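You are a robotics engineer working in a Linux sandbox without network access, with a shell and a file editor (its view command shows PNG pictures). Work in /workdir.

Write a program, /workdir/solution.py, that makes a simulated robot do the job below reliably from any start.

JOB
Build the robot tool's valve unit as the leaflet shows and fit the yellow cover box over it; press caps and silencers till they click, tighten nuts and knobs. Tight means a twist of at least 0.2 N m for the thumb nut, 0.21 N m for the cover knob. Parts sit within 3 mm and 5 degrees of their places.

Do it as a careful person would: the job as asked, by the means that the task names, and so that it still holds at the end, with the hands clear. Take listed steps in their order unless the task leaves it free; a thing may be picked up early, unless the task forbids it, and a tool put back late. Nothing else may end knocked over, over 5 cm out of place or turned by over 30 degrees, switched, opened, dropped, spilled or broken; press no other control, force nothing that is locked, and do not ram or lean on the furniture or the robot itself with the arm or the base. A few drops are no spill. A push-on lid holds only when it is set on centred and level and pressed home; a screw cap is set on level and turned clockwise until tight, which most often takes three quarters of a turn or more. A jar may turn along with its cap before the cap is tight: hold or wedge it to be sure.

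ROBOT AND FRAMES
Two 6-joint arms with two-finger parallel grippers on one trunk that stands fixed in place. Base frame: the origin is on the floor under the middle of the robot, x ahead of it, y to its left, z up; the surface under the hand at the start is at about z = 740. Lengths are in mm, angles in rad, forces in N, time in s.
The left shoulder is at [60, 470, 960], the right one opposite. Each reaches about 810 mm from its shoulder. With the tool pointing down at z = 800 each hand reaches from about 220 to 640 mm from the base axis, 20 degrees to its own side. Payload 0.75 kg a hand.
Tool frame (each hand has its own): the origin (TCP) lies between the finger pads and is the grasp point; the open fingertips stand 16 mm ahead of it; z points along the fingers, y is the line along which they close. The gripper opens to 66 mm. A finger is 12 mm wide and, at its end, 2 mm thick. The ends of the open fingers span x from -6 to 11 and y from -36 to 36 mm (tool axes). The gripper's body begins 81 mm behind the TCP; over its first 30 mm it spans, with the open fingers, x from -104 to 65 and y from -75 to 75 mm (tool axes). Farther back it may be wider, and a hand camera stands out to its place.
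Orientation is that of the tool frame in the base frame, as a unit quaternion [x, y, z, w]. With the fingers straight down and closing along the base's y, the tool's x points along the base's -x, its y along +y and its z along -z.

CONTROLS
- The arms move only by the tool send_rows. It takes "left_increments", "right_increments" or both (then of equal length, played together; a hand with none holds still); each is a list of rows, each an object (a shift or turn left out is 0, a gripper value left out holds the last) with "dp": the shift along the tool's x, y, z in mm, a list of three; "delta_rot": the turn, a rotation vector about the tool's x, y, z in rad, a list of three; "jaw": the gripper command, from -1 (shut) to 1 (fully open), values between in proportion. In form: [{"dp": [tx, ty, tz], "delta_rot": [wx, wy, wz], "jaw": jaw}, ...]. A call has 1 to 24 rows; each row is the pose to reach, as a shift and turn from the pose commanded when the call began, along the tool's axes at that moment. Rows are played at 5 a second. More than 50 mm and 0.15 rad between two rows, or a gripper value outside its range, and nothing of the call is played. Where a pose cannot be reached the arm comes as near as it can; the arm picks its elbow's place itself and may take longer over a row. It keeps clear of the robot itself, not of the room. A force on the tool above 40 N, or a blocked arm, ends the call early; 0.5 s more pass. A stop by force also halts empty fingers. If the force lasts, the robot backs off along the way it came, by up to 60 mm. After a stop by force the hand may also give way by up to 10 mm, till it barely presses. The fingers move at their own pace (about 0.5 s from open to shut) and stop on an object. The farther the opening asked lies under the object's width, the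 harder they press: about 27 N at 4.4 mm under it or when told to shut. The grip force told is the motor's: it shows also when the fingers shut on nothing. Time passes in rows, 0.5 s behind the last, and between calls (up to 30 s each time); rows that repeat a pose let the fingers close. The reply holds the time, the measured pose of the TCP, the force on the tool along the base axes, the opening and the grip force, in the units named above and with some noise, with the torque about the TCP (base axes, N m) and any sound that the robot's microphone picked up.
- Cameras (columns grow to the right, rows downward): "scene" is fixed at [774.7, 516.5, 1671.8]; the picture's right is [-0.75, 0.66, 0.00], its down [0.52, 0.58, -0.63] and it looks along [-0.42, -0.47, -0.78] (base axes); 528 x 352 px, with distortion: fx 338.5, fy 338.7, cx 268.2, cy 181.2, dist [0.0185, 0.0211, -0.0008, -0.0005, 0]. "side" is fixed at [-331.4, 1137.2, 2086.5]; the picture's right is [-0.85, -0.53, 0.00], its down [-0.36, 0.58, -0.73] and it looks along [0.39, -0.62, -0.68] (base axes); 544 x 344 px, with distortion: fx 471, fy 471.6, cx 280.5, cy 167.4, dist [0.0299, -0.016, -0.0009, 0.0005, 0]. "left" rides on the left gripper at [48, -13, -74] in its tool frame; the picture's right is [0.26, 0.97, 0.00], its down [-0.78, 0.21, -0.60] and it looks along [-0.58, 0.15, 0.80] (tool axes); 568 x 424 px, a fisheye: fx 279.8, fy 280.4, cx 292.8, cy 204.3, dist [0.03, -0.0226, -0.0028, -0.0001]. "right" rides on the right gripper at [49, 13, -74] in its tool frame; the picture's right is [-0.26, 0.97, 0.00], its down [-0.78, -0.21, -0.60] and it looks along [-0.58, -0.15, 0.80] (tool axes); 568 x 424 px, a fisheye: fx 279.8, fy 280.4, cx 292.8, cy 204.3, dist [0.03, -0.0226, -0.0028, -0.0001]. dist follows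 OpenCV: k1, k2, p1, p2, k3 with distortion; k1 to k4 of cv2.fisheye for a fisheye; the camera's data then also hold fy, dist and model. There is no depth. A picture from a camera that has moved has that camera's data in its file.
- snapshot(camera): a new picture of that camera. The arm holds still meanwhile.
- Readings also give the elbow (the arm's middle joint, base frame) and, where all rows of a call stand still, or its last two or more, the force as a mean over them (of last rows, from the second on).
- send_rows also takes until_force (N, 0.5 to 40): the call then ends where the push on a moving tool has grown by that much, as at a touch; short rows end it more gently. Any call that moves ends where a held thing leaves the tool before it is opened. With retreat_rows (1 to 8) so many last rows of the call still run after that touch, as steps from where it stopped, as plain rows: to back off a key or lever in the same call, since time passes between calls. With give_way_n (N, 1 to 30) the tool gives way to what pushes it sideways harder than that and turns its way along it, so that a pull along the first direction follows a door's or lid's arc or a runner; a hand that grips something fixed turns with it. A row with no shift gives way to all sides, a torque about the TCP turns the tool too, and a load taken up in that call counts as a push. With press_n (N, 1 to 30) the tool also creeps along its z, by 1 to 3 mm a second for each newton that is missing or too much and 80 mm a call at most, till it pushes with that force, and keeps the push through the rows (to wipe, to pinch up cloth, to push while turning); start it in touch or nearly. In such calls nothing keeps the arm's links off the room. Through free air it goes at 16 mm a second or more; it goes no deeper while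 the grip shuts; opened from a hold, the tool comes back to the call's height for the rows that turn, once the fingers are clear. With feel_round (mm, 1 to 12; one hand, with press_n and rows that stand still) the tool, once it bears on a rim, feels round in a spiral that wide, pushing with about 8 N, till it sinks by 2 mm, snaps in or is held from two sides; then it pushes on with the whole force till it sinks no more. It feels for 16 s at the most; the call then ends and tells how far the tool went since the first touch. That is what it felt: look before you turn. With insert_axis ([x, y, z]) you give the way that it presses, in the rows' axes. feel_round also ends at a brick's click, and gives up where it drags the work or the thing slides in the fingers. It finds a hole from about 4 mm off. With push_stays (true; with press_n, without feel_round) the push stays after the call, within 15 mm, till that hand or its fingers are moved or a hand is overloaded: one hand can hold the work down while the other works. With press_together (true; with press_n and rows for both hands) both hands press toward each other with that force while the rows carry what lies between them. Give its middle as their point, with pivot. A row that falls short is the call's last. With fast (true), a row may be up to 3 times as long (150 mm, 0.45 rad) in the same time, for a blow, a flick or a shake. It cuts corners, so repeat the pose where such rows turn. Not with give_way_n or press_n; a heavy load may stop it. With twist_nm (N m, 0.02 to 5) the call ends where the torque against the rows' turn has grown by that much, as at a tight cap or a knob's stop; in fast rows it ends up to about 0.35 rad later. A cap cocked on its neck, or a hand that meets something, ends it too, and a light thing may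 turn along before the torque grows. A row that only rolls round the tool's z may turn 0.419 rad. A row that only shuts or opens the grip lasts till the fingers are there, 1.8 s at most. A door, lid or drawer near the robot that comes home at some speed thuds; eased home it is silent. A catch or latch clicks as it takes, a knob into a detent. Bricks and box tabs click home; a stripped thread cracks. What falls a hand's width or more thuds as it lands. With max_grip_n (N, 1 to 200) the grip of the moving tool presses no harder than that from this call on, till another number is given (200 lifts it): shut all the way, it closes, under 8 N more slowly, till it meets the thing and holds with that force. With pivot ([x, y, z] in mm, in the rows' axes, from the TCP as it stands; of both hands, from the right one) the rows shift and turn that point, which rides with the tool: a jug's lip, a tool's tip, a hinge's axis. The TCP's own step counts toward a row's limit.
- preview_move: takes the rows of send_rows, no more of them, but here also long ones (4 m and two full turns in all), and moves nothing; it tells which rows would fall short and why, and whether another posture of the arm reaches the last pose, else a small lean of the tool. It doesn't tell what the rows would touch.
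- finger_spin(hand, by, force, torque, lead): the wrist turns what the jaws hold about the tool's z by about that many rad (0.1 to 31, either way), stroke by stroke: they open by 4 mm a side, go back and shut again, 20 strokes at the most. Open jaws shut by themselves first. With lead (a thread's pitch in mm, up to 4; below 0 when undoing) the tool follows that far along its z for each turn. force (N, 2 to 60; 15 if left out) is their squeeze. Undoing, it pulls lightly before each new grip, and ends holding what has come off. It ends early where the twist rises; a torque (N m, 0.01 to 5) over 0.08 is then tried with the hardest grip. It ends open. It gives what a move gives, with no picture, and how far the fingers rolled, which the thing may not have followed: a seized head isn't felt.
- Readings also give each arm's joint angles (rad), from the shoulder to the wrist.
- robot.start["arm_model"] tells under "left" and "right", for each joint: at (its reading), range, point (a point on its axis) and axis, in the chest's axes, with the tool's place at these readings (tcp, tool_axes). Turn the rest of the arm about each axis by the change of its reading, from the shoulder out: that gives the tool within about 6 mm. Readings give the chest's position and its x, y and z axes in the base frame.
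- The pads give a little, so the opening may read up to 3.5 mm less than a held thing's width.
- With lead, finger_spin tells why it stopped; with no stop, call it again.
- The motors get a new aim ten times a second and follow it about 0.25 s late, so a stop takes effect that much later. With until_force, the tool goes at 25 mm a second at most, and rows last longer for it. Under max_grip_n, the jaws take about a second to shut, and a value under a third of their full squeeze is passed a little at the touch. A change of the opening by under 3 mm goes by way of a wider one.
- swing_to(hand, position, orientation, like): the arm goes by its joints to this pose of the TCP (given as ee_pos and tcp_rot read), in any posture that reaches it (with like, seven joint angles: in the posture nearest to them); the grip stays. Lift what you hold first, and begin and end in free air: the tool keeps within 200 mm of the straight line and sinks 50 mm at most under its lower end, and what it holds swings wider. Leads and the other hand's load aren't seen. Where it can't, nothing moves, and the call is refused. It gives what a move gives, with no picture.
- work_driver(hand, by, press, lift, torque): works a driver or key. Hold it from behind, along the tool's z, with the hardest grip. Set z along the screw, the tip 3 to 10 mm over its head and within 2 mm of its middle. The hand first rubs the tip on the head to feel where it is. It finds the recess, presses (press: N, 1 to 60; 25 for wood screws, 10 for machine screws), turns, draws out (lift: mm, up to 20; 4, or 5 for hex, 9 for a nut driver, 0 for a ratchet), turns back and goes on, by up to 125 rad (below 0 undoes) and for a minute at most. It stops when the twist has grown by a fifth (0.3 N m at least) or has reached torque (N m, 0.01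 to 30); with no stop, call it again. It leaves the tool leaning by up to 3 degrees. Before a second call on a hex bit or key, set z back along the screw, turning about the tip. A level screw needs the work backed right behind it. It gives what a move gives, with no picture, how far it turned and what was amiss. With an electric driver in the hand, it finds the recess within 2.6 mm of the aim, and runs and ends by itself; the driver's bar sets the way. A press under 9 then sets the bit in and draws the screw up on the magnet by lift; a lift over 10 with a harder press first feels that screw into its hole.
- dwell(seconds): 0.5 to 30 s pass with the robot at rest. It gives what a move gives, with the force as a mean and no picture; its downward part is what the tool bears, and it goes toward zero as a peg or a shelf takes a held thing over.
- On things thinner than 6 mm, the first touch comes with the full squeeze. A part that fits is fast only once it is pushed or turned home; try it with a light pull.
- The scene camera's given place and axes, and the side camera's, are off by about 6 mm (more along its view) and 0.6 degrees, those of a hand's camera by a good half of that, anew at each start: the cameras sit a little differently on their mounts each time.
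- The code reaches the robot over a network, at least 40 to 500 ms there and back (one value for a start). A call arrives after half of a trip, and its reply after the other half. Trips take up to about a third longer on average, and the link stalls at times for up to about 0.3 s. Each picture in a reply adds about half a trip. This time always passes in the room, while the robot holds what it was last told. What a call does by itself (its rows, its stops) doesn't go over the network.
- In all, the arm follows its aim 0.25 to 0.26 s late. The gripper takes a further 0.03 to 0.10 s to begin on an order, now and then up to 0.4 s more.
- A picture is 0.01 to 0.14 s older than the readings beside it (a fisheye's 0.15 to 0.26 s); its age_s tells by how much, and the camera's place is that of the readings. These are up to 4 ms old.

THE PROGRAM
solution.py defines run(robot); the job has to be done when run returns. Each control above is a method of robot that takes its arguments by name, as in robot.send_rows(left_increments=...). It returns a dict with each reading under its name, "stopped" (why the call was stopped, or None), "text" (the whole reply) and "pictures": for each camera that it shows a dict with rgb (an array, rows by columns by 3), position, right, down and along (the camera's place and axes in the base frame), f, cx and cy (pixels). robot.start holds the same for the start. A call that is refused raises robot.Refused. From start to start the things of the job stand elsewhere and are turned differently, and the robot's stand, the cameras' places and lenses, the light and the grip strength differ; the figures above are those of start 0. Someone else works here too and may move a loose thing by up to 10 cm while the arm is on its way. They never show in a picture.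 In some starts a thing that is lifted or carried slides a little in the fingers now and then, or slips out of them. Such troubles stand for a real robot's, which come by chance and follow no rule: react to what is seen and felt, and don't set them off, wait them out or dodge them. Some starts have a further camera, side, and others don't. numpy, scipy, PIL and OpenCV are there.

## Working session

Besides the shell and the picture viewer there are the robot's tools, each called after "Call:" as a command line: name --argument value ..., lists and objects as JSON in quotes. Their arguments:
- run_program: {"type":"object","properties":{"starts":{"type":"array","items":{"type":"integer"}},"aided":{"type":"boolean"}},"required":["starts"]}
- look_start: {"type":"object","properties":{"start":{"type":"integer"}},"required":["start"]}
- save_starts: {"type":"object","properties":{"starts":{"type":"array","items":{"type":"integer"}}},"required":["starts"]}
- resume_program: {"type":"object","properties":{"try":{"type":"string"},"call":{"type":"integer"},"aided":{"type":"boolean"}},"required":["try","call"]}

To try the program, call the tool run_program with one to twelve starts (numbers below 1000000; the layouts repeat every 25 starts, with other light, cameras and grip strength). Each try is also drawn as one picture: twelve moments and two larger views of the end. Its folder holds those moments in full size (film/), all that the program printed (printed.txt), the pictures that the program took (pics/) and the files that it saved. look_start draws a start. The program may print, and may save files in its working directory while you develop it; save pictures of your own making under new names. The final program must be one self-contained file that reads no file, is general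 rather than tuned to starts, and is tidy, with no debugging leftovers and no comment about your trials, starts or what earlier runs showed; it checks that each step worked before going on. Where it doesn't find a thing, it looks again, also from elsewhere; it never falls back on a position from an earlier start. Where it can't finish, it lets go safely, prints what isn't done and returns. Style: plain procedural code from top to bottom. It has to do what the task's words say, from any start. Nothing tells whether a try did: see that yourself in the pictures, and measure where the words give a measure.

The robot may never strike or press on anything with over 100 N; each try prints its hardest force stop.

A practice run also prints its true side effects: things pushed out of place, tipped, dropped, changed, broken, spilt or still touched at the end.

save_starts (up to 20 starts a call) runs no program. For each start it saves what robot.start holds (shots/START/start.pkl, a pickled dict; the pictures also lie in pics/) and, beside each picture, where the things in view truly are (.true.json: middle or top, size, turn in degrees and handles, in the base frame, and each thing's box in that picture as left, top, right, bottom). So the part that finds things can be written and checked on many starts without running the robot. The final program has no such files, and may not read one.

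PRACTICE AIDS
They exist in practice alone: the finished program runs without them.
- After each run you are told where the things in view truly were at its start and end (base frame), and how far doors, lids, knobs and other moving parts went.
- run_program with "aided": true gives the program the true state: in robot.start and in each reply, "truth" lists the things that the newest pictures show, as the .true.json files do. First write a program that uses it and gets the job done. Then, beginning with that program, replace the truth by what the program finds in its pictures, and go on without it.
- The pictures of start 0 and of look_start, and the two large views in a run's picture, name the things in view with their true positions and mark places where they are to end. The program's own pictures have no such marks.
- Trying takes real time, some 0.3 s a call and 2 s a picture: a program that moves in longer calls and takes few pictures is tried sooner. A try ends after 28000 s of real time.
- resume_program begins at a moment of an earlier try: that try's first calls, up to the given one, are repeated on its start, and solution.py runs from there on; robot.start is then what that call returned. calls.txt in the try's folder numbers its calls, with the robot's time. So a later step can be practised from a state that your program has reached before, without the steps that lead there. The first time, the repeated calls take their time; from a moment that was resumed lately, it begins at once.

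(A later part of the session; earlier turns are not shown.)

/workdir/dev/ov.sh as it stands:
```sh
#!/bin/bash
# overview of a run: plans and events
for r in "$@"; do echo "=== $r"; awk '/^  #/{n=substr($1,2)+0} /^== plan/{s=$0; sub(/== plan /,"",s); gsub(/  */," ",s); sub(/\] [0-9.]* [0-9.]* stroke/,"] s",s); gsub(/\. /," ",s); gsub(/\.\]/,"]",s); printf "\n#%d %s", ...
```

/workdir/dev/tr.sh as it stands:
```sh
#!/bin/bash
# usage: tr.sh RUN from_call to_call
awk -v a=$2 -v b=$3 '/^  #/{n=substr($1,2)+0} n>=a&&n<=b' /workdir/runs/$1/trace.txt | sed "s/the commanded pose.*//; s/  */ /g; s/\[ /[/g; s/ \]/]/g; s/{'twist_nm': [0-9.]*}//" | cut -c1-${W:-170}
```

```bash
cd /workdir && G="===|knob|nut" W=260 dev/ov.sh 027_start{503,504,507,508,509,511,515,517,520,523}
```

```text
=== 027_start503
#225 thumb nut left cost 4.6 final w 26 tilt 16>16 [ 249 -116 740] [412 76 824] s 225 pull3.4 1.3 1.9 2.5 3.1 3.8 4.4 5.0 5.3
#301 thumb nut right cost 7.2 final w 26 tilt 24>24 [615 -96 740] [412 -76 824] s 210 pull15.3 pull3.6 1.2 1.8 2.3 2.9 3.5 4.1 4.7 5.3 5.6 5.8 6.0 6.1T 6.1T 5.6 5.8 6.0 6.2 6.4 6.5T 6.6T
#570 knob right cost 9.0 REGRIP w 29 tilt 8>8 [ 508 -175 740] [290 -30 740] s 0
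#622 knob left cost 2.7 final w 29 tilt 0>0 [290 -30 740] [471 95 860] s 315 pull1.4 2.2 3.3 4.4 5.5 6.6 7.1 7.4 7.6 7.9 8.0T 8.0T
#730 knob right cost 5.0 final w 29 tilt 8>8 [ 266 -171 740] [471 -95 860] s 150 pull0.3 1.0 1.6 2.1 2.6 3.1 3.6 4.2 4.7 5.2 5.7 6.2 6.8 7.1 7.4 7.6T 7.7T
=== 027_start504
#299 thumb nut left cost 2.5 final w 26 tilt 0>0 [246 -6 740] [423 77 824] s 315 pull3.4 1.7 2.6 3.5 4.4 5.2 5.4
#355 thumb nut right cost 8.7 final w 26 tilt 35>35 [621 -74 740] [423 -75 824] s 150 pull0.2 0.8 1.2 1.7 2.1 2.5 2.9 3.3 3.7 4.2 4.6 5.0 5.4 5.6 5.8 6.0 6.2 6.4 6.5T 6.5T 5.6 5.8 6.0 6.2T 6.2T
#654 knob right cost 10.6 REGRIP w 29 tilt 0>0 [ 454 -208 740] [250 -50 740] s 0
#712 knob left cost 4.7 final w 29 tilt 8>8 [250 -50 740] [482 96 860] s 150 pull1.3 1.0 1.6 2.1 2.6 3.1 3.6 4.2 4.7 5.2 5.7 6.2 6.8 7.1 7.4 7.6 7.7T 7.8T
#830 knob right cost 5.2 final w 29 tilt 8>8 [ 305 -188 740] [482 -94 860] s 135 pull-0.0 0.9 1.4 1.9 2.3 2.8 3.3 3.7 4.2 4.7 5.2 5.6 6.1 6.6 7.0 7.3 7.5 7.7T 7.7T
=== 027_start507
#209 thumb nut right cost 2.4 final w 26 tilt 0>0 [ 367 -383 740] [367 -75 824] s 285 pull1.6 1.6 2.4 3.2 4.0 4.8 5.3
#274 thumb nut right cost 2.3 final w 26 tilt 0>0 [ 429 -343 740] [ 366 -227 824] s 315 pull1.4 1.7 2.6 3.5 4.4 5.2 5.6 5.8 6.0 6.1T 6.2T 5.6 5.8 6.0 6.2T 6.3T
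#567 knob right cost 2.7 final w 29 tilt 0>0 [ 360 -330 740] [426 -56 860] s 315 pull1.3 2.2 3.3 4.4 5.5 6.6 7.1 7.4 7.6 7.7T 7.7T
#659 knob right cost 8.1 final w 29 tilt 30>30 [572 -11 740] [ 425 -246 860] s 300
#662 knob left cost 11.7 REGRIP w 29 tilt 40>40 [570 -11 740] [240 30 740] s 0
#682 knob right cost 2.8 final w 29 tilt 8>8 [240 30 740] [ 425 -246 860] s 315 pull0.4 2.2 3.3 4.4 5.5 6.6 7.1 7.4 7.6T 7.7T
=== 027_start508
#84 knob right cost 18.5 REGRIP w 29 tilt 27>27 [553 1 740] [290 -30 740] s 0
#237 thumb nut left cost 8.6 final w 26 tilt 24>24 [ 271 -166 740] [416 25 824] s 165 pull0.1 0.9 1.4 1.8 2.3 2.8 3.2 3.7 4.1 4.6 5.0 5.3
#315 thumb nut right cost 2.5 final w 26 tilt 0>0 [ 555 -225 740] [ 416 -127 824] s 315 pull13.7 pull1.6 1.7 2.6 3.5 4.4 5.2 5.6 5.8 6.0 6.2 6.4 6.6 6.8 6.8T 6.9T 5.6 5.8 6.0 6.2 6.3T 6.5T
#571 knob left cost 17.4 REGRIP w 29 tilt 45>45 [610 3 740] [390 150 740] s 0
#613 knob left cost 7.4 final w 29 tilt 24>24 [390 150 740] [475 44 860] s 120 pull0.1 0.8 1.2 1.7 2.1 2.5 2.9 3.3 3.7 4.2 4.6 5.0 5.4 5.8 6.3 6.7 7.1 7.3 7.6 7.7T 7.7T
#751 knob right cost 2.8 final w 29 tilt 0>0 [290 -30 740] [ 475 -146 860] s 300 LOST
#767 knob right cost 2.4 final w 29 tilt 0>0 [ 279 -116 740] [ 475 -146 860] s 300 pull0.3 2.1 3.1 4.2 5.2 6.2 7.1 7.4 7.6 7.8T 7.9T
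=== 027_start509
#240 thumb nut right cost 5.0 final w 26 tilt 8>8 [ 334 -308 740] [420 -25 824] s 150 pull2.1 0.8 1.2 1.7 2.1 2.5 2.9 3.3 3.7 4.2 4.6 5.0 5.3
#327 thumb nut right cost 2.2 final w 26 tilt 0>0 [ 301 -103 740] [ 420 -177 824] s 315 pull0.2 1.7 2.6 3.5 4.4 5.2 5.6 5.8 6.0 6.1T 6.2T 5.6 5.8 6.0 6.2 6.4T 6.4T
#609 knob right cost 9.9 final w 29 tilt 30>30 [ 498 -288 740] [479 -6 860] s 90
#612 knob right cost 9.9 final w 29 tilt 30>30 [ 498 -290 740] [479 -6 860] s 90 pull0.2 0.6 0.9 1.2 1.6 1.9 2.2 2.5 2.8 3.1 3.4 3.7 4.1 4.4 4.7 5.0 5.3 5.6 5.9 6.2 6.6 6.9 7.1 7.4 7.6 7.7T 7.9T
#813 knob right cost 13.1 REGRIP w 29 tilt 32>32 [634 -89 740] [250 -50 740] s 0
#828 knob right cost 2.5 final w 29 tilt 8>8 [250 -50 740] [ 479 -196 860] s 300 pull0.7 2.1 3.1 4.2 5.2 6.2 7.1 7.4 7.6 7.9 8.0T 8.0T
=== 027_start511
#253 thumb nut right cost 2.4 final w 26 tilt 0>0 [ 565 -283 740] [ 414 -124 824] s 285 pull3.0 1.6 2.4 3.2 4.0 4.8 5.3
#311 thumb nut right cost 3.6 final w 26 tilt 16>16 [ 596 -142 740] [ 414 -276 824] s 330 pull0.9 1.8 2.7 3.7 4.6 5.5 5.7 5.9 6.1 6.3 6.4T 6.5T 5.6 5.8 6.0 6.2 6.4 6.6T 6.6T
#613 knob right cost 2.4 final w 29 tilt 0>0 [ 271 -160 740] [ 473 -105 860] s 300 STOP pull0.7 2.1 3.1 4.2 5.2 6.2 7.1 7.4 7.6 7.9 8.1 8.3 8.4T 8.5T
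#720 knob right cost 3.0 final w 29 tilt 8>8 [ 626 -240 740] [ 473 -295 860] s 315
#723 knob right cost 2.9 final w 29 tilt 16>16 [ 626 -241 740] [ 473 -295 860] s 300 pull11.7 pull0.4 2.1 3.1 4.2 5.2 6.2 7.1 7.4 7.6 7.7T 7.8T
=== 027_start515
#194 thumb nut right cost 8.3 REGRIP w 26 tilt 0>0 [ 383 -279 740] [280 -20 740] s 0
#208 thumb nut left cost 2.8 final w 26 tilt 0>0 [280 -20 740] [417 27 824] s 315 pull15.6 STOP pull19.1 1.7 2.6 3.5 4.4 5.2 5.4
#287 thumb nut right cost 4.2 final w 26 tilt 16>16 [ 621 -174 740] [ 417 -125 824] s 315 pull0.2 1.7 2.6 3.5 4.4 5.2 5.6 5.8 6.0 6.2 6.4 6.6 6.8 6.9T 7.0T 5.6 5.8 6.0 6.2T 6.2T
#559 knob right cost 13.0 REGRIP w 29 tilt 8>8 [ 468 -236 740] [ 250 -110 740] s 0
#563 knob right cost 13.0 REGRIP w 29 tilt 8>8 [ 466 -237 740] [ 250 -110 740] s 0
#576 knob left cost 7.6 final w 29 tilt 24>24 [ 250 -110 740] [476 46 860] s 120 pull1.6 0.8 1.2 1.7 2.1 2.5 2.9 3.3 3.7 4.2 4.6 5.0 5.4 5.8 6.3 6.7 7.1 7.3 7.6 7.6T 7.8T
#720 knob right cost 6.2 final w 29 tilt 8>8 [ 559 -167 740] [ 476 -144 860] s 270 pull0.1 1.9 2.8 3.7 4.7 5.6 6.6 7.1 7.4 7.6T 7.7T
=== 027_start517
#196 thumb nut right cost 9.4 REGRIP w 26 tilt 24>24 [ 609 -139 740] [270 140 740] s 0
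#217 thumb nut left cost 2.6 final w 26 tilt 0>0 [270 140 740] [413 73 824] s 315 pull0.5 1.7 2.6 3.5 4.4 5.2 5.4
#275 thumb nut right cost 11.5 REGRIP w 26 tilt 40>40 [589 -16 740] [ 270 -250 740] s 0 LOST
#293 thumb nut right cost 9.4 final w 26 tilt 30>30 [588 -18 740] [413 -79 824] s 165 pull0.5 0.9 1.4 1.8 2.3 2.8 3.2 3.7 4.1 4.6 5.0 5.5 5.7 5.9 6.1 6.2T 6.4T 5.6 5.8 6.0 6.2T 6.2T
#537 knob right cost 8.9 REGRIP w 29 tilt 8>8 [ 380 -172 740] [240 30 740] s 0
#596 knob left cost 2.8 final w 29 tilt 0>0 [285 -35 740] [472 92 860] s 300 pull2.7 2.1 3.1 4.2 5.2 6.2 7.1 7.4 7.6 7.7T 7.8T
#690 knob right cost 3.1 final w 29 tilt 0>0 [240 30 740] [472 -98 860] s 300 pull0.8 2.1 3.1 4.2 5.2 6.2 7.1 7.4 7.6T 7.7T
=== 027_start520
#174 thumb nut right cost 8.8 REGRIP w 26 tilt 16>16 [ 239 -198 740] [230 -60 740] s 0
#188 thumb nut left cost 2.8 final w 26 tilt 0>0 [230 -60 740] [365 75 824] s 315 pull1.5 1.7 2.6 3.5 4.4 5.2 5.4
#249 thumb nut right cost 3.0 final w 26 tilt 8>8 [ 534 -134 740] [365 -77 824] s 315 pull1.2 1.7 2.6 3.5 4.4 5.2 5.6 5.8 6.0 6.1T 6.2T 5.6 5.8 6.0 6.2 6.4 6.6T 6.6T
#483 knob left cost 10.5 REGRIP w 29 tilt 35>35 [537 -16 740] [370 230 740] s 0
#538 knob left cost 2.3 final w 29 tilt 0>0 [370 230 740] [424 94 860] s 300 pull1.1 2.1 3.1 4.2 5.2 6.2 7.1 7.4 7.6 7.7T 7.8T
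#626 knob right cost 2.7 final w 29 tilt 0>0 [ 324 -216 740] [424 -96 860] s 300 LOST
#641 knob right cost 2.6 final w 29 tilt 8>8 [ 399 -179 740] [424 -96 860] s 300 pull0.2 2.1 3.1 4.2 5.2 6.2 7.1 7.4 7.6T 7.7T
=== 027_start523
#239 thumb nut right cost 5.5 final w 26 tilt 8>8 [ 349 -394 740] [417 -22 824] s 135 pull2.2 0.8 1.1 1.5 1.9 2.2 2.6 3.0 3.4 3.8 4.1 4.5 4.9 5.2
#325 thumb nut right cost 2.5 final w 26 tilt 0>0 [ 247 -131 740] [ 417 -174 824] s 315 pull11.9 pull1.0 1.7 2.6 3.5 4.4 5.2 5.6 5.8 6.0 6.1T 6.1T 5.6 5.8 6.0 6.2 6.4T 6.4T
#585 knob right cost 9.9 final w 29 tilt 30>30 [ 503 -304 740] [476 -3 860] s 90 pull0.0 0.6 0.9 1.2 1.6 1.9 2.2 2.5 2.8 3.1 3.4 3.7 4.1 4.4 4.7 5.0 5.3 5.6 5.9 6.2 6.6 6.9 7.1 7.4 7.6T 7.6T
#764 knob right cost 2.5 final w 29 tilt 8>8 [ 356 -286 740] [ 476 -193 860] s 300 pull0.1 2.1 3.1 4.2 5.2 6.2 7.1 7.4 7.6 7.9 8.0T 8.0T
```

```bash
cd /workdir && W=200 dev/tr.sh 027_start515 208 240 | grep -v "^ fit\|^ fixture" 
```

```text
 #208 t=494 r 3 let_go/rise [278.3 -25. 788.8] off [-0.4 -1. -1.8] 0.3 deg F [-0. -0. -8.] Tz -0.07 w 41.7 g 0.1 
== plan thumb nut left cost 2.8 final w 26 tilt 0>0 [280. -20. 740.] [417. 27. 824.] 42.0 36.0 stroke 315
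 #209 t=502 r 24 travel/travel [318.4 -477.1 1006.8] off [28.4 22.9 -3.2] 6.5 deg F [10. 0. 1.] Tz 0.02 w 41.7 g 0.0 
 #210 t=504 r 3 travel/travel [289.7 -501.6 1010.] off [-0.3 -1.6 -0.] 0.2 deg F [8. -1. 2.] Tz 0.03 w 41.7 g 0.2 
 #211 t=509 l 24 pick/travel [296.3 -2.4 835.5] off [16.3 17.6 40.5] 2.1 deg F [-7. 14. 2.] Tz -0.07 w 65.4 g 0.0 
 #212 t=511 l 5 pick/travel [274.1 -22. 796.5] off [-5.9 -2. 1.5] 0.4 deg F [1. -3. 4.] Tz 0.01 w 65.4 g 0.0 
 #213 picture 45 left
 support 2.97 2394.0
 #214 t=513 l 5 pick/come_down [282.7 -19.6 780.4] off [2.8 1.1 -0.7] 0.3 deg F [2. -3. 4.] Tz -0.03 w 41.6 g 0.1 
 #215 t=515 l 4 pick/come_down [281.5 -19.6 780.2] off [1.5 1.1 -0.9] 0.4 deg F [0. -1. 4.] Tz -0.03 w 41.6 g 0.0 
 #216 t=516 l 4 pick/come_down [281.4 -22.3 782.3] off [1.4 -1.6 1.3] 0.6 deg F [2. -5. 4.] Tz -0.01 w 41.6 g 0.0 
 #217 t=518 l 4 pick/come_down [281.5 -19. 780.9] off [1.5 1.7 -0.2] 0.6 deg F [-2. 5. 4.] Tz 0.01 w 41.6 g 0.1 
 #218 t=520 l 4 pick/come_down [280.7 -20.8 780.7] off [0.8 -0. -0.4] 0.4 deg F [1. -1. 4.] Tz -0.03 w 41.6 g 0.0 
 #219 t=521 l 3 make_move/pick [280.4 -20.3 760.7] off [0.5 0.5 0.6] 0.1 deg F [0. -2. 4.] Tz -0.07 w 41.6 g 0.1 
 #220 t=522 l 1 ke_move/pick/set_fingers [280.4 -20.4 758.8] off [0.5 0.4 -1.3] 0.1 deg F [4. -9. 7.] Tz -0.04 w 24.9 g 33.1 
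 #221 t=523 l 3 pick/rise [280.6 -20.7 786.2] off [0.2 -0.3 -2.6] 0.3 deg F [2. -4. -8.] Tz 0.06 w 24.9 g 32.3 
 #222 t=529 l 24 put/travel [380.6 9.1 878.7] off [-36.5 -18.1 2.9] 48.8 deg F [-13. 19. -2.] Tz 0.0 w 24.9 g 33.7 
 #223 t=532 l 9 put/travel [419.4 28.8 877.1] off [2.2 1.6 1.2] 0.4 deg F [-15. 18. -2.] Tz -0.02 w 24.9 g 32.5 
 #224 t=533 l 2 put/seat_part [416.2 27. 865.] off [-1. -0.2 1.] 0.2 deg F [2. -2. 4.] Tz -0.01 w 24.9 g 33.0 
 #225 picture 46 left
 #226 t=535 l 4 seat_part/come_down [416.8 26.9 854.8] off [0. 0.4 -0.2] 0.4 deg F [-0. 2. 4.] Tz -0.06 w 24.9 g 32.7 
 #227 t=536 l 4 start_thread/lower [416.1 25.9 851.6] off [-0.6 -0.6 2.1] 0.2 deg F [-9. 12. 10.] Tz 0.02 w 24.9 g 33.6 
 left [-0.6 -0.63 7.49]
 #228 t=542 l 24 start_thread/stroke [414.3 27.6 851.9] off [-2.9 0.7 0.2] 150.7 deg F [4. -6. -2.] Tz 0.03 w 24.9 g 33.1  
 #229 t=547 l 22 start_thread/stroke [418. 24.6 851.4] off [0.8 -2.3 -0.2] 0.1 deg F [5. -5. 8.] Tz 0.01 w 24.9 g 33.2  
 rolled 2.2 narrower 0.0 False
 #230 t=549 l 3 start_thread/is_fast [420.5 18.9 867.] off [2.5 -5.8 12.6] 1.5 deg F [2. -2. -8.] Tz 0.04 w 24.9 g 33.0 
 pulled up by 15.6 with 8
 #231 t=553 l 17 start_thread/turn_back [416.2 25.8 859.8] off [-0.5 -0.8 0.2] 0.4 deg F [-15. 19. -2.] Tz 0.01 w 24.9 g 32.8 {'fast': True} 
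 #232 t=554 l 1 put/seat_part [418.7 26.4 864.6] off [1.4 -0.3 1.] 0.3 deg F [13. -15. -3.] Tz 0.04 w 24.9 g 32.8 
 #233 picture 47 left
 #234 t=556 l 4 seat_part/come_down [416.3 28.4 850.] off [-0.7 1.5 -5.] 0.5 deg F [-9. 10. -1.] Tz 0.0 w 24.9 g 33.2 
 #235 t=558 l 4 seat_part/come_down [416.2 28. 848.7] off [-0.8 1.2 -6.2] 0.5 deg F [8. -8. 1.] Tz 0.01 w 24.9 g 32.3 
 #236 t=560 l 5 seat_part/come_down [416.1 27. 853.7] off [-0.9 0.2 -1.2] 0.2 deg F [4. -4. 4.] Tz -0.02 w 24.9 g 32.5 
 #237 t=561 l 4 start_thread/lower [416.4 27.9 848.9] off [-0.6 1.1 -0.6] 0.2 deg F [-9. 9. 6.] Tz 0.02 w 24.6 g 33.0 
 left [-0.63 1.08 4.83]
 #238 t=567 l 24 start_thread/stroke [416.1 28.5 848.5] off [-1.2 1.3 -0.3] 150.9 deg F [-6. 6. -2.] Tz 0.08 w 24.6 g 33.2  
 #239 t=572 l 22 start_thread/stroke [416.7 27.8 847.7] off [-0.6 0.6 -1.2] 0.4 deg F [-13. 16. 2.] Tz 0.05 w 24.5 g 33.5  
 rolled 0.4 narrower 0.1 False
 #240 t=574 l 3 start_thread/is_fast [422.1 23.1 866.8] off [5.3 -4.6 16.1] 1.4 deg F [10. -12. 2.] Tz 0.0 w 0.1 g 26.1 stopped in row 3 (left hand): the held thing left the tool; 
 pulled up by 19.1 with -2
```

```bash
cd /workdir && G="no|STOP" W=260 dev/ov.sh 027_start511; grep -n "no route" runs/027_start511/trace.txt | head; cat src/g_survey.py; cat runs/027_start515/printed.txt | tail -5; ls runs/027_start515
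```

```text
=== 027_start511
 no no no
#613 knob right cost 2.4 final w 29 tilt 0>0 [ 271 -160 740] [ 473 -105 860] s 300 STOP pull0.7 2.1 3.1 4.2 5.2 6.2 7.1 7.4 7.6 7.9 8.1 8.3 8.4T 8.5T
#720 knob right cost 3.0 final w 29 tilt 8>8 [ 626 -240 740] [ 473 -295 860] s 315
#723 knob right cost 2.9 final w 29 tilt 16>16 [ 626 -241 740] [ 473 -295 860] s 300 pull11.7 pull0.4 2.1 3.1 4.2 5.2 6.2 7.1 7.4 7.6 7.7T 7.8T
2:no route [ 410.51 -190.05 1066.06]
7:no route [ 430.49 -207.51  986.69]
8:no route [ 361.18 -266.97  972.08]

# ------------------------------------------------------------------ finding the fixture

FIXTURE_CENTRE = pose((0, 0, 45))


def guess_fixture(pictures):
    """The fixture's rough place, from where any of the cameras sees blue on the table."""
    grid = np.moveaxis(np.mgrid[200:700:4, -450:450:4, 760:761], 0, -1)[:, :, 0].astype(float)
    seen = np.zeros(grid.shape[:2], np.float32)
    for picture in pictures:
        pixels = project(lens(picture, camera_pose(picture)), grid).astype(np.float32)
        red, green, blue = np.moveaxis(cv2.remap(picture["rgb"], pixels, None, cv2.INTER_LINEAR).astype(float), -1, 0)
        seen[(blue > 1.25 * red) & (blue > 1.1 * green) & (blue > 40)] = 1
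    share = cv2.blur(seen, (67, 51), borderType=cv2.BORDER_CONSTANT)
    return grid[share >= 0.97 * share.max()].mean(0)


def fit_roughly(view, model, frame, around, centre, prior, reach):
    """Like fit, for a model that may lie many pixels off."""
    shift, _ = best_shift(view, model, frame, around, reach)
    pixel = project(view, carry(frame, centre))
    aimed = turned(frame, np.cross(rays(view, pixel), rays(view, pixel + shift)), view["pose"][:3, 3])
    return fit(view, model, aimed, around, prior, (12, 7, 3.5, 2), frame)


def sight_fingers(job, view):
    """Learns how the camera sits on the hand from the fingers' outlines."""
    arm = job[view["hand"]]
    model, tool = own_fingers(job, view)
    centre = pose(carry(inverse(tool), view["pose"][:3, 3]))
    prior = leeway(tool @ centre, 4.0, 0.5 * DEG)
    best = dict(share=0.0)
    for start in itertools.product((0, -3, 3), (0,), (0, -3, 3)):
        found = fit_roughly(view, model, tool @ pose(start), [], (0, 0, -15), prior, 24)
        best = max(best, found, key=lambda each: each["share"])
        if best["share"] > 0.75:
            break
    say("fingers", best["share"], best["count"], gaps(inverse(tool @ centre) @ best["pose"] @ centre))  # DEV
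    if best["share"] > 0.6:
        arm["finger_sights"].append(sighting(best, view, centre, (0.5, 0.15 * DEG)))


def sight_fixture(job, view):
    """Adds the fixture, as this picture shows it, to the calibration; returns whether it was found."""
    arm = job[view["hand"]]
    found = fit_roughly(view, FIXTURE, job["fixture"], [own_fingers(job, view)], (0, 0, 30),
                        leeway(job["fixture"] @ FIXTURE_CENTRE, 25, 4 * DEG), 21 if arm["sights"] else 54)
    say("fixture", found["share"], found["count"], gaps(inverse(job["fixture"] @ FIXTURE_CENTRE) @ found["pose"] @ FIXTURE_CENTRE) / [1, 1, 1, DEG, DEG, DEG])  # DEV
    if found["share"] < 0.55 or found["count"] < 200:
        return False
    arm["sights"].append(sighting(found, view, FIXTURE_CENTRE, (0.25, 0.05 * DEG)))
    calibrate(job)
    return True


def aimed_at(arm, target, distance, yaw, tilt, slant=0.3):
    """The tool pose that shows a point at a distance, slant rad from the tool's z, in the clear above the fingers."""
    turn = tool_pose((0, 0, 0), yaw, tilt)
    eye = arm["mount"][:3, 3]
    way = Z * np.cos(slant) - unit(eye * (1, 1, 0)) * np.sin(slant)
    return shifted(turn, target - carry(turn, eye + distance * way))


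def bearing(arm, point):
    """The direction from the shoulder to a point."""
    out = point - SHOULDER[arm["hand"]]
    return np.arctan2(out[1], out[0])


def calibration_tour(job, arm):
    """Looks at the fixture from several sides, since only that shows the offsets of the joints."""
    views = []
    for yaw, tilt, distance in ((0, -8, 370), (20, 0, 320), (90, -5, 290), (100, 20, 300), (20, 30, 320), (-60, 15, 290)):
        middle = carry(job["fixture"], (0, 0, 40))
        goal = aimed_at(arm, middle, distance, bearing(arm, middle) + SIDE[arm["hand"]] * yaw * DEG, tilt * DEG, 0.27)
        if travel(job, arm, within_reach(arm, goal)):
            views.append(look(job, arm))
            if len(arm["finger_sights"]) < 2:
                sight_fingers(job, views[-1])
            sight_fixture(job, views[-1])
    return views


SURVEY = dict(left=((110, 190), (110, 460), (-40, 520), (-40, 280), (-190, 150), (-190, 420)),
              right=((110, -110), (90, -350), (-190, -350), (-190, -100)))


def survey_tour(job, arm, yaw=0.0):
    """Pictures of this arm's half of the table."""
    views = []
    for offset in SURVEY[arm["hand"]]:
        x, y = np.maximum(job["fixture"][:2, 3] + offset, (235, -np.inf))
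        if travel(job, arm, within_reach(arm, tool_pose((x, y, 1010), yaw)), OPEN):
            views.append(look(job, arm))
            if not job["parts"] and in_picture(views[-1], project(views[-1], job["fixture"][:3, 3]), 20):
                sight_fixture(job, views[-1])
    return views


def survey_again(job, turn):
    """Pictures of the whole table, with the hands turned aside."""
    return [view for hand in HANDS for view in survey_tour(job, job[hand], -SIDE[hand] * turn)]


def views_round(job, place, distance):
    """Pictures of a place from up to three sides, taken by the nearer arm."""
    arm = job[min(HANDS, key=lambda hand: length(place - SHOULDER[hand]))]
    heights, views = height_map(scene_of(job)), []
    for yaw in (0, -45, 45):
        goals = [aimed_at(arm, place, farther * distance, bearing(arm, place) + yaw * DEG, tilt * DEG)
                 for farther in (1, 1.25, 1.6) for tilt in (8, 20, -8, 35, -25, 50)]
        goals = np.array(goals + [within_reach(arm, goal, 0.06) for goal in goals[::6]])
        goals = goals[(slack(arm, goals) > 0.05) & (hand_room(arm, heights, goals, OPEN) == MARGINS[-1])]
        if any(travel(job, arm, goal, OPEN) for goal in goals[:2]):
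            views.append(look(job, arm))
    return views


def placed_anew(job, views):
    """The views with their cameras where the latest calibration puts them."""
    for view in views:
        arm = job[view["hand"]]
        view.update(pose=tool_of(arm, view["joints"]) @ mount_of(arm), span=table_span(job))
    return views
The valve unit is built and covered.
c
calls.txt
film
film.png
pics
printed.txt
solution.py
trace.txt
v
```

```bash
cd /workdir && W=200 dev/tr.sh 027_start515 240 292 | grep -v "^ fit\|^ fixture"; sed -n 238,243p runs/027_start515/calls.txt | cut -c1-600
```

```text
 #240 t=574 l 3 start_thread/is_fast [422.1 23.1 866.8] off [5.3 -4.6 16.1] 1.4 deg F [10. -12. 2.] Tz 0.0 w 0.1 g 26.1 stopped in row 3 (left hand): the held thing left the tool; 
 pulled up by 19.1 with -2
 #241 t=574 l 1 seat_part/start_thread [422.5 22.8 867.3] off [0.4 -0.3 0.5] 0.3 deg F [2. -2. -6.] Tz 0.01 w 0.1 g 25.7 
 #242 t=576 l 1 t/screw_down/set_fingers [422.6 21.7 869.] off [0.6 -1.4 2.2] 0.5 deg F [-1. -0. -5.] Tz -0.01 w 35.9 g 0.1 
 #243 t=580 l 17 screw_down/turn_back [418.5 23.6 864.6] off [1.6 -3.8 12.6] 1.4 deg F [6. -7. 2.] Tz -0.03 w 35.9 g 0.1 {'fast': True} 
 #244 t=582 l 5 screw_down/come_down [419.8 24.9 860.9] off [2.9 -2.5 12.9] 1.5 deg F [3. -4. 4.] Tz 0.03 w 35.9 g 0.0 
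 #245 t=583 l 5 screw_down/come_down [418.1 26.4 854.9] off [1.2 -1. 6.9] 1.0 deg F [-2. 2. 3.] Tz 0.02 w 35.9 g 0.1 
 #246 t=585 l 4 screw_down/come_down [416.5 27.4 849.6] off [-0.4 0.1 1.7] 0.3 deg F [6. -6. 3.] Tz -0.04 w 35.9 g 0.1 
 #247 t=586 l 1 t/screw_down/set_fingers [416.5 28. 848.8] off [-0.4 0.6 0.9] 0.3 deg F [-5. 5. 1.] Tz -0.01 w 23.0 g 32.9 
 #248 t=592 l 24 screw_down/stroke [416. 28.6 848.5] off [-0.9 1.2 0.6] 151.0 deg F [-2. 1. -3.] Tz 0.04 w 23.0 g 33.3  
 #249 t=597 l 22 screw_down/stroke [416.8 28.1 848.2] off [-0.1 0.7 0.2] 0.7 deg F [-15. 18. -5.] Tz 0.09 w 23.0 g 33.1  
 rolled 0.3 narrower 0.0 False
 stroke 5.50 False sunk 1.7 height 4.2
 #250 t=598 l 1 t/screw_down/set_fingers [417.1 27.7 848.2] off [0.2 0.3 0.3] 0.4 deg F [-1. 0. -0.] Tz -0.02 w 36.0 g 0.1 
 #251 t=602 l 17 screw_down/turn_back [416.6 25.3 855.8] off [-0.3 -2.1 4.8] 0.5 deg F [-5. 5. 1.] Tz 0.03 w 36.0 g 0.1 {'fast': True} 
 #252 t=604 l 4 screw_down/come_down [418.4 26.9 851.8] off [1.5 -0.5 4.7] 0.7 deg F [-3. 4. 3.] Tz -0.05 w 36.0 g 0.1 
 #253 t=605 l 4 screw_down/come_down [417.2 27. 849.8] off [0.3 -0.3 2.7] 0.2 deg F [2. -2. 5.] Tz -0.03 w 36.0 g 0.1 
 #254 t=607 l 4 screw_down/come_down [417.4 26.9 848.9] off [0.5 -0.4 1.8] 0.3 deg F [2. -3. 5.] Tz -0.04 w 36.0 g 0.0 
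 #255 t=608 l 1 t/screw_down/set_fingers [417. 26.8 848.5] off [0.1 -0.6 1.4] 0.4 deg F [0. -1. 5.] Tz -0.02 w 23.2 g 32.8 
 #256 t=613 l 24 screw_down/stroke [415.5 29.3 848.] off [-1.4 1.9 1.] 150.9 deg F [2. -2. 1.] Tz 0.03 w 23.2 g 33.3  
 #257 t=618 l 22 screw_down/stroke [417.7 27.6 847.7] off [0.8 0.2 0.6] 0.7 deg F [-7. 8. -0.] Tz 0.07 w 23.2 g 33.4  
 rolled 1.1 narrower 0.0 False
 stroke 5.50 False sunk 2.6 height 3.7
 #258 t=620 l 1 t/screw_down/set_fingers [417.8 28.7 848.1] off [0.9 1.3 1.1] 0.5 deg F [-13. 16. -1.] Tz 0.09 w 36.1 g 0.0 
 #259 t=624 l 17 screw_down/turn_back [416.7 26.5 850.6] off [-0.2 -0.8 0.4] 0.1 deg F [2. -4. 2.] Tz -0.02 w 36.1 g 0.1 {'fast': True} 
 #260 t=626 l 4 screw_down/come_down [416.4 29.2 843.6] off [-0.5 1.8 -2.6] 0.4 deg F [-10. 12. 0.] Tz 0.02 w 36.1 g 0.1 
 #261 t=627 l 4 screw_down/come_down [417. 26.5 846.9] off [0.1 -0.9 0.7] 0.3 deg F [-8. 8. 1.] Tz 0.03 w 36.1 g 0.2 
 #262 t=628 l 1 t/screw_down/set_fingers [417.2 26.6 846.3] off [0.3 -0.8 0.1] 0.3 deg F [7. -7. 7.] Tz -0.05 w 22.9 g 33.2 
 #263 t=634 l 24 screw_down/stroke [415.3 29.6 845.6] off [-1.6 2.2 -0.5] 151.0 deg F [-6. 8. -3.] Tz 0.05 w 22.9 g 32.9  
 #264 t=639 l 22 screw_down/stroke [417.8 27.6 845.2] off [0.9 0.2 -1.] 0.8 deg F [-3. 4. -2.] Tz 0.01 w 22.9 g 32.9  
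 rolled 1.2 narrower 0.0 False
 stroke 5.50 False sunk 3.5 height 1.2
 #265 t=640 l 1 t/screw_down/set_fingers [417.3 27.2 845.3] off [0.4 -0.2 -0.9] 0.3 deg F [-3. 4. -1.] Tz 0.04 w 36.2 g 0.1 
 #266 t=644 l 17 screw_down/turn_back [416.2 26.8 849.] off [-0.7 -0.6 -0.3] 0.3 deg F [-5. 8. -1.] Tz 0.02 w 36.2 g 0.1 {'fast': True} 
 #267 t=646 l 4 screw_down/come_down [416. 29.2 841.] off [-0.9 1.8 -4.3] 0.4 deg F [0. -1. 2.] Tz 0.04 w 36.2 g 0.0 
 #268 t=648 l 4 screw_down/come_down [418.1 25. 850.] off [1.2 -2.4 4.7] 0.3 deg F [3. -3. 4.] Tz -0.02 w 36.2 g 0.1 
 #269 t=650 l 4 screw_down/come_down [417.3 28.3 841.1] off [0.4 0.9 -4.2] 0.5 deg F [6. -8. 3.] Tz -0.02 w 36.2 g 0.0 
 #270 t=651 l 4 screw_down/come_down [416.4 27. 843.3] off [-0.5 -0.4 -2.] 0.3 deg F [6. -8. 3.] Tz -0.02 w 36.2 g 0.0 
 #271 t=652 l 1 t/screw_down/set_fingers [416.8 27.4 843.1] off [-0.1 0. -2.2] 0.3 deg F [-11. 12. -0.] Tz -0.01 w 23.2 g 32.6 
 #272 t=658 l 24 screw_down/stroke [415.9 29.1 842.6] off [-1. 1.7 -2.7] 151.0 deg F [10. -14. -3.] Tz 0.05 w 23.2 g 32.5  
 #273 t=663 l 22 screw_down/stroke [417.1 28.1 842.4] off [0.3 0.7 -2.9] 0.6 deg F [-8. 8. -8.] Tz 0.02 w 23.2 g 32.5  
 rolled 0.8 narrower 0.0 False
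 stroke 5.50 False sunk 4.4 height -1.6
 #274 t=664 l 1 t/screw_down/set_fingers [416.8 28.2 844.8] off [-0.1 0.8 -0.6] 0.4 deg F [-9. 9. -2.] Tz 0.04 w 36.1 g 0.0 
 #275 t=669 l 17 screw_down/turn_back [416.8 26.5 850.4] off [-0.1 -0.8 2.] 0.2 deg F [9. -10. 2.] Tz -0.01 w 36.1 g 0.1 {'fast': True} 
 #276 t=670 l 4 screw_down/come_down [417.4 27.9 846.7] off [0.5 0.5 2.3] 0.4 deg F [4. -4. 4.] Tz -0.02 w 36.1 g 0.0 
 #277 t=672 l 4 screw_down/come_down [416.9 27.4 845.3] off [-0. -0. 0.9] 0.2 deg F [-5. 6. 2.] Tz 0.0 w 36.1 g 0.1 
 #278 t=673 l 1 t/screw_down/set_fingers [416.7 27.4 844.8] off [-0.2 -0. 0.4] 0.3 deg F [12. -14. 7.] Tz -0.05 w 23.1 g 33.1 
 #279 t=678 l 24 screw_down/stroke [415.9 28.9 844.2] off [-1. 1.5 -0.2] 150.7 deg F [-4. 5. -3.] Tz 0.09 w 23.1 g 32.8  
 #280 t=684 l 22 screw_down/stroke [416.9 28. 844.] off [-0. 0.6 -0.5] 0.4 deg F [-16. 19. -4.] Tz 0.06 w 23.1 g 32.8  
 rolled 0.6 narrower 0.0 False
 stroke 5.50 False sunk 5.2 height -0.0
 #281 t=685 l 1 t/screw_down/set_fingers [418. 26.9 846.4] off [1.1 -0.5 2.] 0.1 deg F [-1. 1. 0.] Tz 0.04 w 36.3 g 0.1 
 #282 t=689 l 17 screw_down/turn_back [416.4 26.9 846.7] off [-0.5 -0.5 -0.8] 0.4 deg F [-4. 5. -1.] Tz -0.01 w 36.3 g 0.0 {'fast': True} 
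 #283 t=690 l 4 screw_down/come_down [417.3 28.1 843.3] off [0.4 0.7 -0.3] 0.4 deg F [3. -5. 3.] Tz -0.01 w 36.3 g 0.0 
 #284 t=692 l 1 t/screw_down/set_fingers [416.4 28.4 843.] off [-0.5 1. -0.6] 0.5 deg F [-14. 16. 1.] Tz -0.01 w 23.1 g 32.9 
 #285 t=694 l 11 screw_down/stroke [416.6 28.2 842.6] off [-0.3 0.9 -1.] 0.9 deg F [0. 0. 7.] Tz 0.07 w 23.1 g 32.9  
 rolled 0.2 narrower 0.0 False
 stroke 1.20 False sunk 5.4 height -1.4
 #286 t=696 l 1 put/let_go/set_fingers [417. 28.5 839.9] off [0.1 1.2 -3.7] 0.5 deg F [5. -6. 4.] Tz 0.02 w 36.0 g 0.0 
 #287 t=697 l 3 let_go/rise [417.9 28.6 875.] off [0.9 0.1 0.1] 0.5 deg F [1. -1. -7.] Tz 0.0 w 36.0 g 0.0 
CHECKPOINT 287 cpu 102 real 1207
== plan thumb nut right cost 4.2 final w 26 tilt 16>16 [621. -174. 740.] [417. -125. 824.] 42.0 36.0 stroke 315
 #288 t=703 l 24 travel/travel [307.1 492.9 1015.1] off [17.1 -7.1 5.1] 2.0 deg F [8. 1. 4.] Tz -0.04 w 36.0 g 0.2 
 #289 t=704 l 2 travel/travel [288.6 500.5 1008.6] off [-1.4 0.5 -1.4] 0.5 deg F [9. 1. 4.] Tz 0.01 w 36.0 g 0.0 
 #290 t=710 r 24 pick/travel [600.1 -274.2 884.3] off [-18.5 -99.3 89.7] 44.2 deg F [-14. -6. 0.] Tz -0.04 w 65.6 g 0.1 
 #291 t=712 r 8 pick/travel [617.1 -170.3 797.4] off [-1.4 4.6 2.8] 0.7 deg F [-20. -12. 4.] Tz -0.05 w 65.6 g 0.1 
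 #292 picture 48 right
 support 2.94 2214.0
238 566.7 s send_rows
239 571.9 s send_rows
240 573.6 s send_rows
241 574.5 s send_rows
242 575.6 s send_rows
243 579.8 s send_rows
```

```bash
cd /workdir && head -40 runs/027_start511/trace.txt | cut -c1-220; W=200 dev/tr.sh 027_start511 613 630 | grep -v "^ fit\|^ fixture"
```

```text
  #1 t=4 r 13 travel/travel [ 290.2 -500.5 1013. ] off [ 0.2 -0.5  3. ] 0.9 deg F [ 9. -0.  4.] Tz 0.03 w 66.1 g 0.0   
no route [ 410.51 -190.05 1066.06]
  #2 t=7 l  8 calibration_tour/travel [ 307.1  -12.9 1024.8] off [-1.6 -1.7 10.7] 1.0 deg F [-11.  21.  -8.] Tz 0.05 w 65.7 g 0.0   
  #3 picture 0 left
fingers 0.84385353541589 93 [ 1.51 -1.13 -4.24 -0.   -0.    0.  ]
fixture 0.8506319521163 471 [ -5.9  -16.85   5.83  -0.72   0.83  -1.83]
no route [ 430.49 -207.51  986.69]
no route [ 361.18 -266.97  972.08]
  #4 t=12 l  6 calibration_tour/travel [ 319.2 -111.2  968.1] off [ 1.5 -2.4  2.3] 0.5 deg F [ 10. -29.   4.] Tz 0.05 w 65.7 g 0.0   
  #5 picture 1 left
fingers 0.8975425061878858 99 [ 0.01 -0.05 -0.31 -0.    0.    0.  ]
fixture 0.7840321384145005 618 [ 1.19  2.39 -0.22  0.26 -0.28  0.28]
  #6 t=17 l 16 calibration_tour/travel [386.   -6.4 972.1] off [2.7 3.8 0.6] 0.4 deg F [-9. 11. -4.] Tz 0.09 w 65.7 g 0.0   
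  #7 picture 2 left
fixture 0.8108240036474468 622 [ 0.19  1.17 -0.15  0.08  0.11 -0.11]
  #8 t=23 l 21 survey_tour/travel [ 443.4   85.8 1009.7] off [ 0.1 -1.1 -0.3] 0.2 deg F [-1. -1. -6.] Tz -0.04 w 65.7 g 0.1   
  #9 picture 3 left
  #10 t=26 l  8 survey_tour/travel [ 539.4  262.3 1006.4] off [-0.1  1.5 -3.6] 0.6 deg F [ 26. -10.   7.] Tz 0.02 w 65.7 g 0.1   
  #11 picture 4 left
  #12 t=30 l  8 survey_tour/travel [ 390.5  321.1 1010.9] off [1.  0.3 0.9] 0.3 deg F [13. -6.  4.] Tz 0.01 w 65.7 g 0.0   
  #13 picture 5 left
  #14 t=33 l  9 survey_tour/travel [ 386.2   80.2 1011.8] off [-3.3 -0.6  1.8] 0.4 deg F [-14.  15.  -8.] Tz 0.01 w 65.7 g 0.0   
  #15 picture 6 left
fixture 0.7689520395081989 379 [ 1.47 -0.89 -1.36  0.03  0.03 -0.02]
  #16 t=37 l  8 survey_tour/travel [ 235.6  -41.  1010. ] off [-2.3 -0.5  0. ] 0.3 deg F [-8. 25. -9.] Tz -0.01 w 65.7 g 0.1   
  #17 picture 7 left
fixture 0.8096626890026366 300 [ 0.44 -1.01 -0.78 -0.02 -0.28 -0.04]
  #18 t=41 l 12 survey_tour/travel [ 241.1  219.1 1009.3] off [ 1.4 -2.5 -0.7] 0.3 deg F [ 8. -9.  4.] Tz -0.01 w 65.7 g 0.1   
  #19 picture 8 left
fixture 0.7842542867719562 139 [ 0.37 -1.45 -0.9   0.16 -0.48 -0.07]
  #20 t=45 l 12 travel/travel [ 288.1  502.8 1009.2] off [-1.9  2.8 -0.8] 0.4 deg F [9. 1. 4.] Tz 0.03 w 65.7 g 0.1   
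  #21 t=49 r 14 calibration_tour/travel [ 416.1 -190.8 1069.5] off [0.1 0.9 4. ] 0.8 deg F [-14. -11.  -9.] Tz 0.01 w 66.1 g 0.1   
  #22 picture 9 right
fingers 0.914266773947963 98 [-1.61 -1.1   2.3   0.    0.   -0.  ]
fixture 0.7395100880145294 481 [ 3.97  3.43 -2.75  0.83 -0.03 -1.58]
  #23 t=52 r  5 calibration_tour/travel [ 395.8 -197.9 1012.6] off [ 1.4  0.9 -1. ] 0.6 deg F [13. 11.  4.] Tz 0.03 w 66.1 g 0.1   
  #24 picture 10 right
fingers 0.79861155566242 86 [-0.23  0.06  0.14  0.    0.   -0.  ]
fixture 0.7725174376105094 583 [-0.7   0.65  0.03  0.25  0.15 -0.08]
  #25 t=56 r 13 calibration_tour/travel [ 431.4 -187.7  988. ] off [-0.1  0.6  1.8] 0.4 deg F [-11.  -8.  -4.] Tz 0.03 w 66.1 g 0.0   
 #613 picture 75 left
CHECKPOINT 613 cpu 138 real 2448
== plan knob right cost 2.4 final w 29 tilt 0>0 [271. -160. 740.] [473. -105. 860.] 45.0 39.0 stroke 300
 #614 t=1396 l 24 travel/travel [289.7 498. 1012.6] off [-0.3 -2. 2.6] 0.4 deg F [10. 1. 3.] Tz -0.01 w 65.7 g 0.0 
 #615 t=1397 l 1 travel/travel [289.3 498. 1012.5] off [-0.7 -2. 2.5] 0.4 deg F [9. 0. 3.] Tz 0.0 w 65.7 g 0.0 
 #616 t=1401 r 15 pick/travel [272.2 -160.2 796.5] off [0.9 -0. -0.] 0.4 deg F [1. 1. 5.] Tz 0.0 w 65.6 g 0.1 
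 #617 picture 76 right
 support 2.89 3447.0
 #618 t=1404 r 5 pick/come_down [270.2 -161.9 783.9] off [-1. -0.6 1.] 0.2 deg F [0. 2. 4.] Tz -0.03 w 44.9 g 0.1 
 #619 t=1406 r 4 make_move/pick [270.8 -163.6 760.5] off [-0.3 -2.3 -1.4] 0.3 deg F [1. 1. 5.] Tz -0.01 w 44.9 g 0.0 
 #620 t=1407 r 1 make_move/pick [272.9 -161.2 761.8] off [1.7 0.1 -0.1] 0.2 deg F [-0. -2. -3.] Tz -0.05 w 44.9 g 0.0 
 #621 t=1408 r 1 ke_move/pick/set_fingers [272.9 -160.9 761.9] off [1.7 0.4 -0.] 0.2 deg F [1. 2. -1.] Tz -0.04 w 27.0 g 30.9 
 #622 t=1409 r 3 pick/rise [273.5 -159.4 791.1] off [0.6 1.4 -0.8] 0.4 deg F [-0. 0. -9.] Tz -0.01 w 27.0 g 31.2 
 #623 t=1415 r 24 put/travel [463.7 -103.7 914.9] off [-8.6 1. 3.] 5.9 deg F [-16. -14. -2.] Tz -0.03 w 27.0 g 31.1 
 #624 t=1416 r 2 put/travel [472.6 -104.4 913.1] off [0.3 0.4 1.2] 0.4 deg F [-14. -12. -3.] Tz -0.04 w 27.0 g 30.8 
 #625 t=1418 r 2 put/seat_part [472.5 -105.7 899.5] off [0.2 -0.9 -0.6] 0.4 deg F [2. 2. 5.] Tz 0.0 w 27.0 g 31.1 
 #626 picture 77 right
 #627 t=1420 r 4 seat_part/come_down [474. -102.7 894.1] off [0.7 0.6 2.] 0.3 deg F [2. 1. 5.] Tz 0.05 w 27.0 g 30.9 
 #628 t=1422 r 5 start_thread/lower [473.2 -103.2 890.2] off [-0.1 0.1 3.5] 0.4 deg F [-10. -11. 9.] Tz 0.01 w 27.0 g 31.1 
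 left [-0.13 0.1 7.8]
 #629 t=1427 r 24 start_thread/stroke [475.5 -105.9 890.4] off [2.4 -2.2 0.2] 136.2 deg F [3. 2. -0.] Tz 0.02 w 27.0 g 30.4  
 #630 t=1432 r 20 start_thread/stroke [472.4 -106.3 888.6] off [-0.6 -2.6 -1.6] 1.2 deg F [-18. -16. 5.] Tz 0.08 w 27.0 g 31.0  
 rolled 2.7 narrower 0.0 False
```

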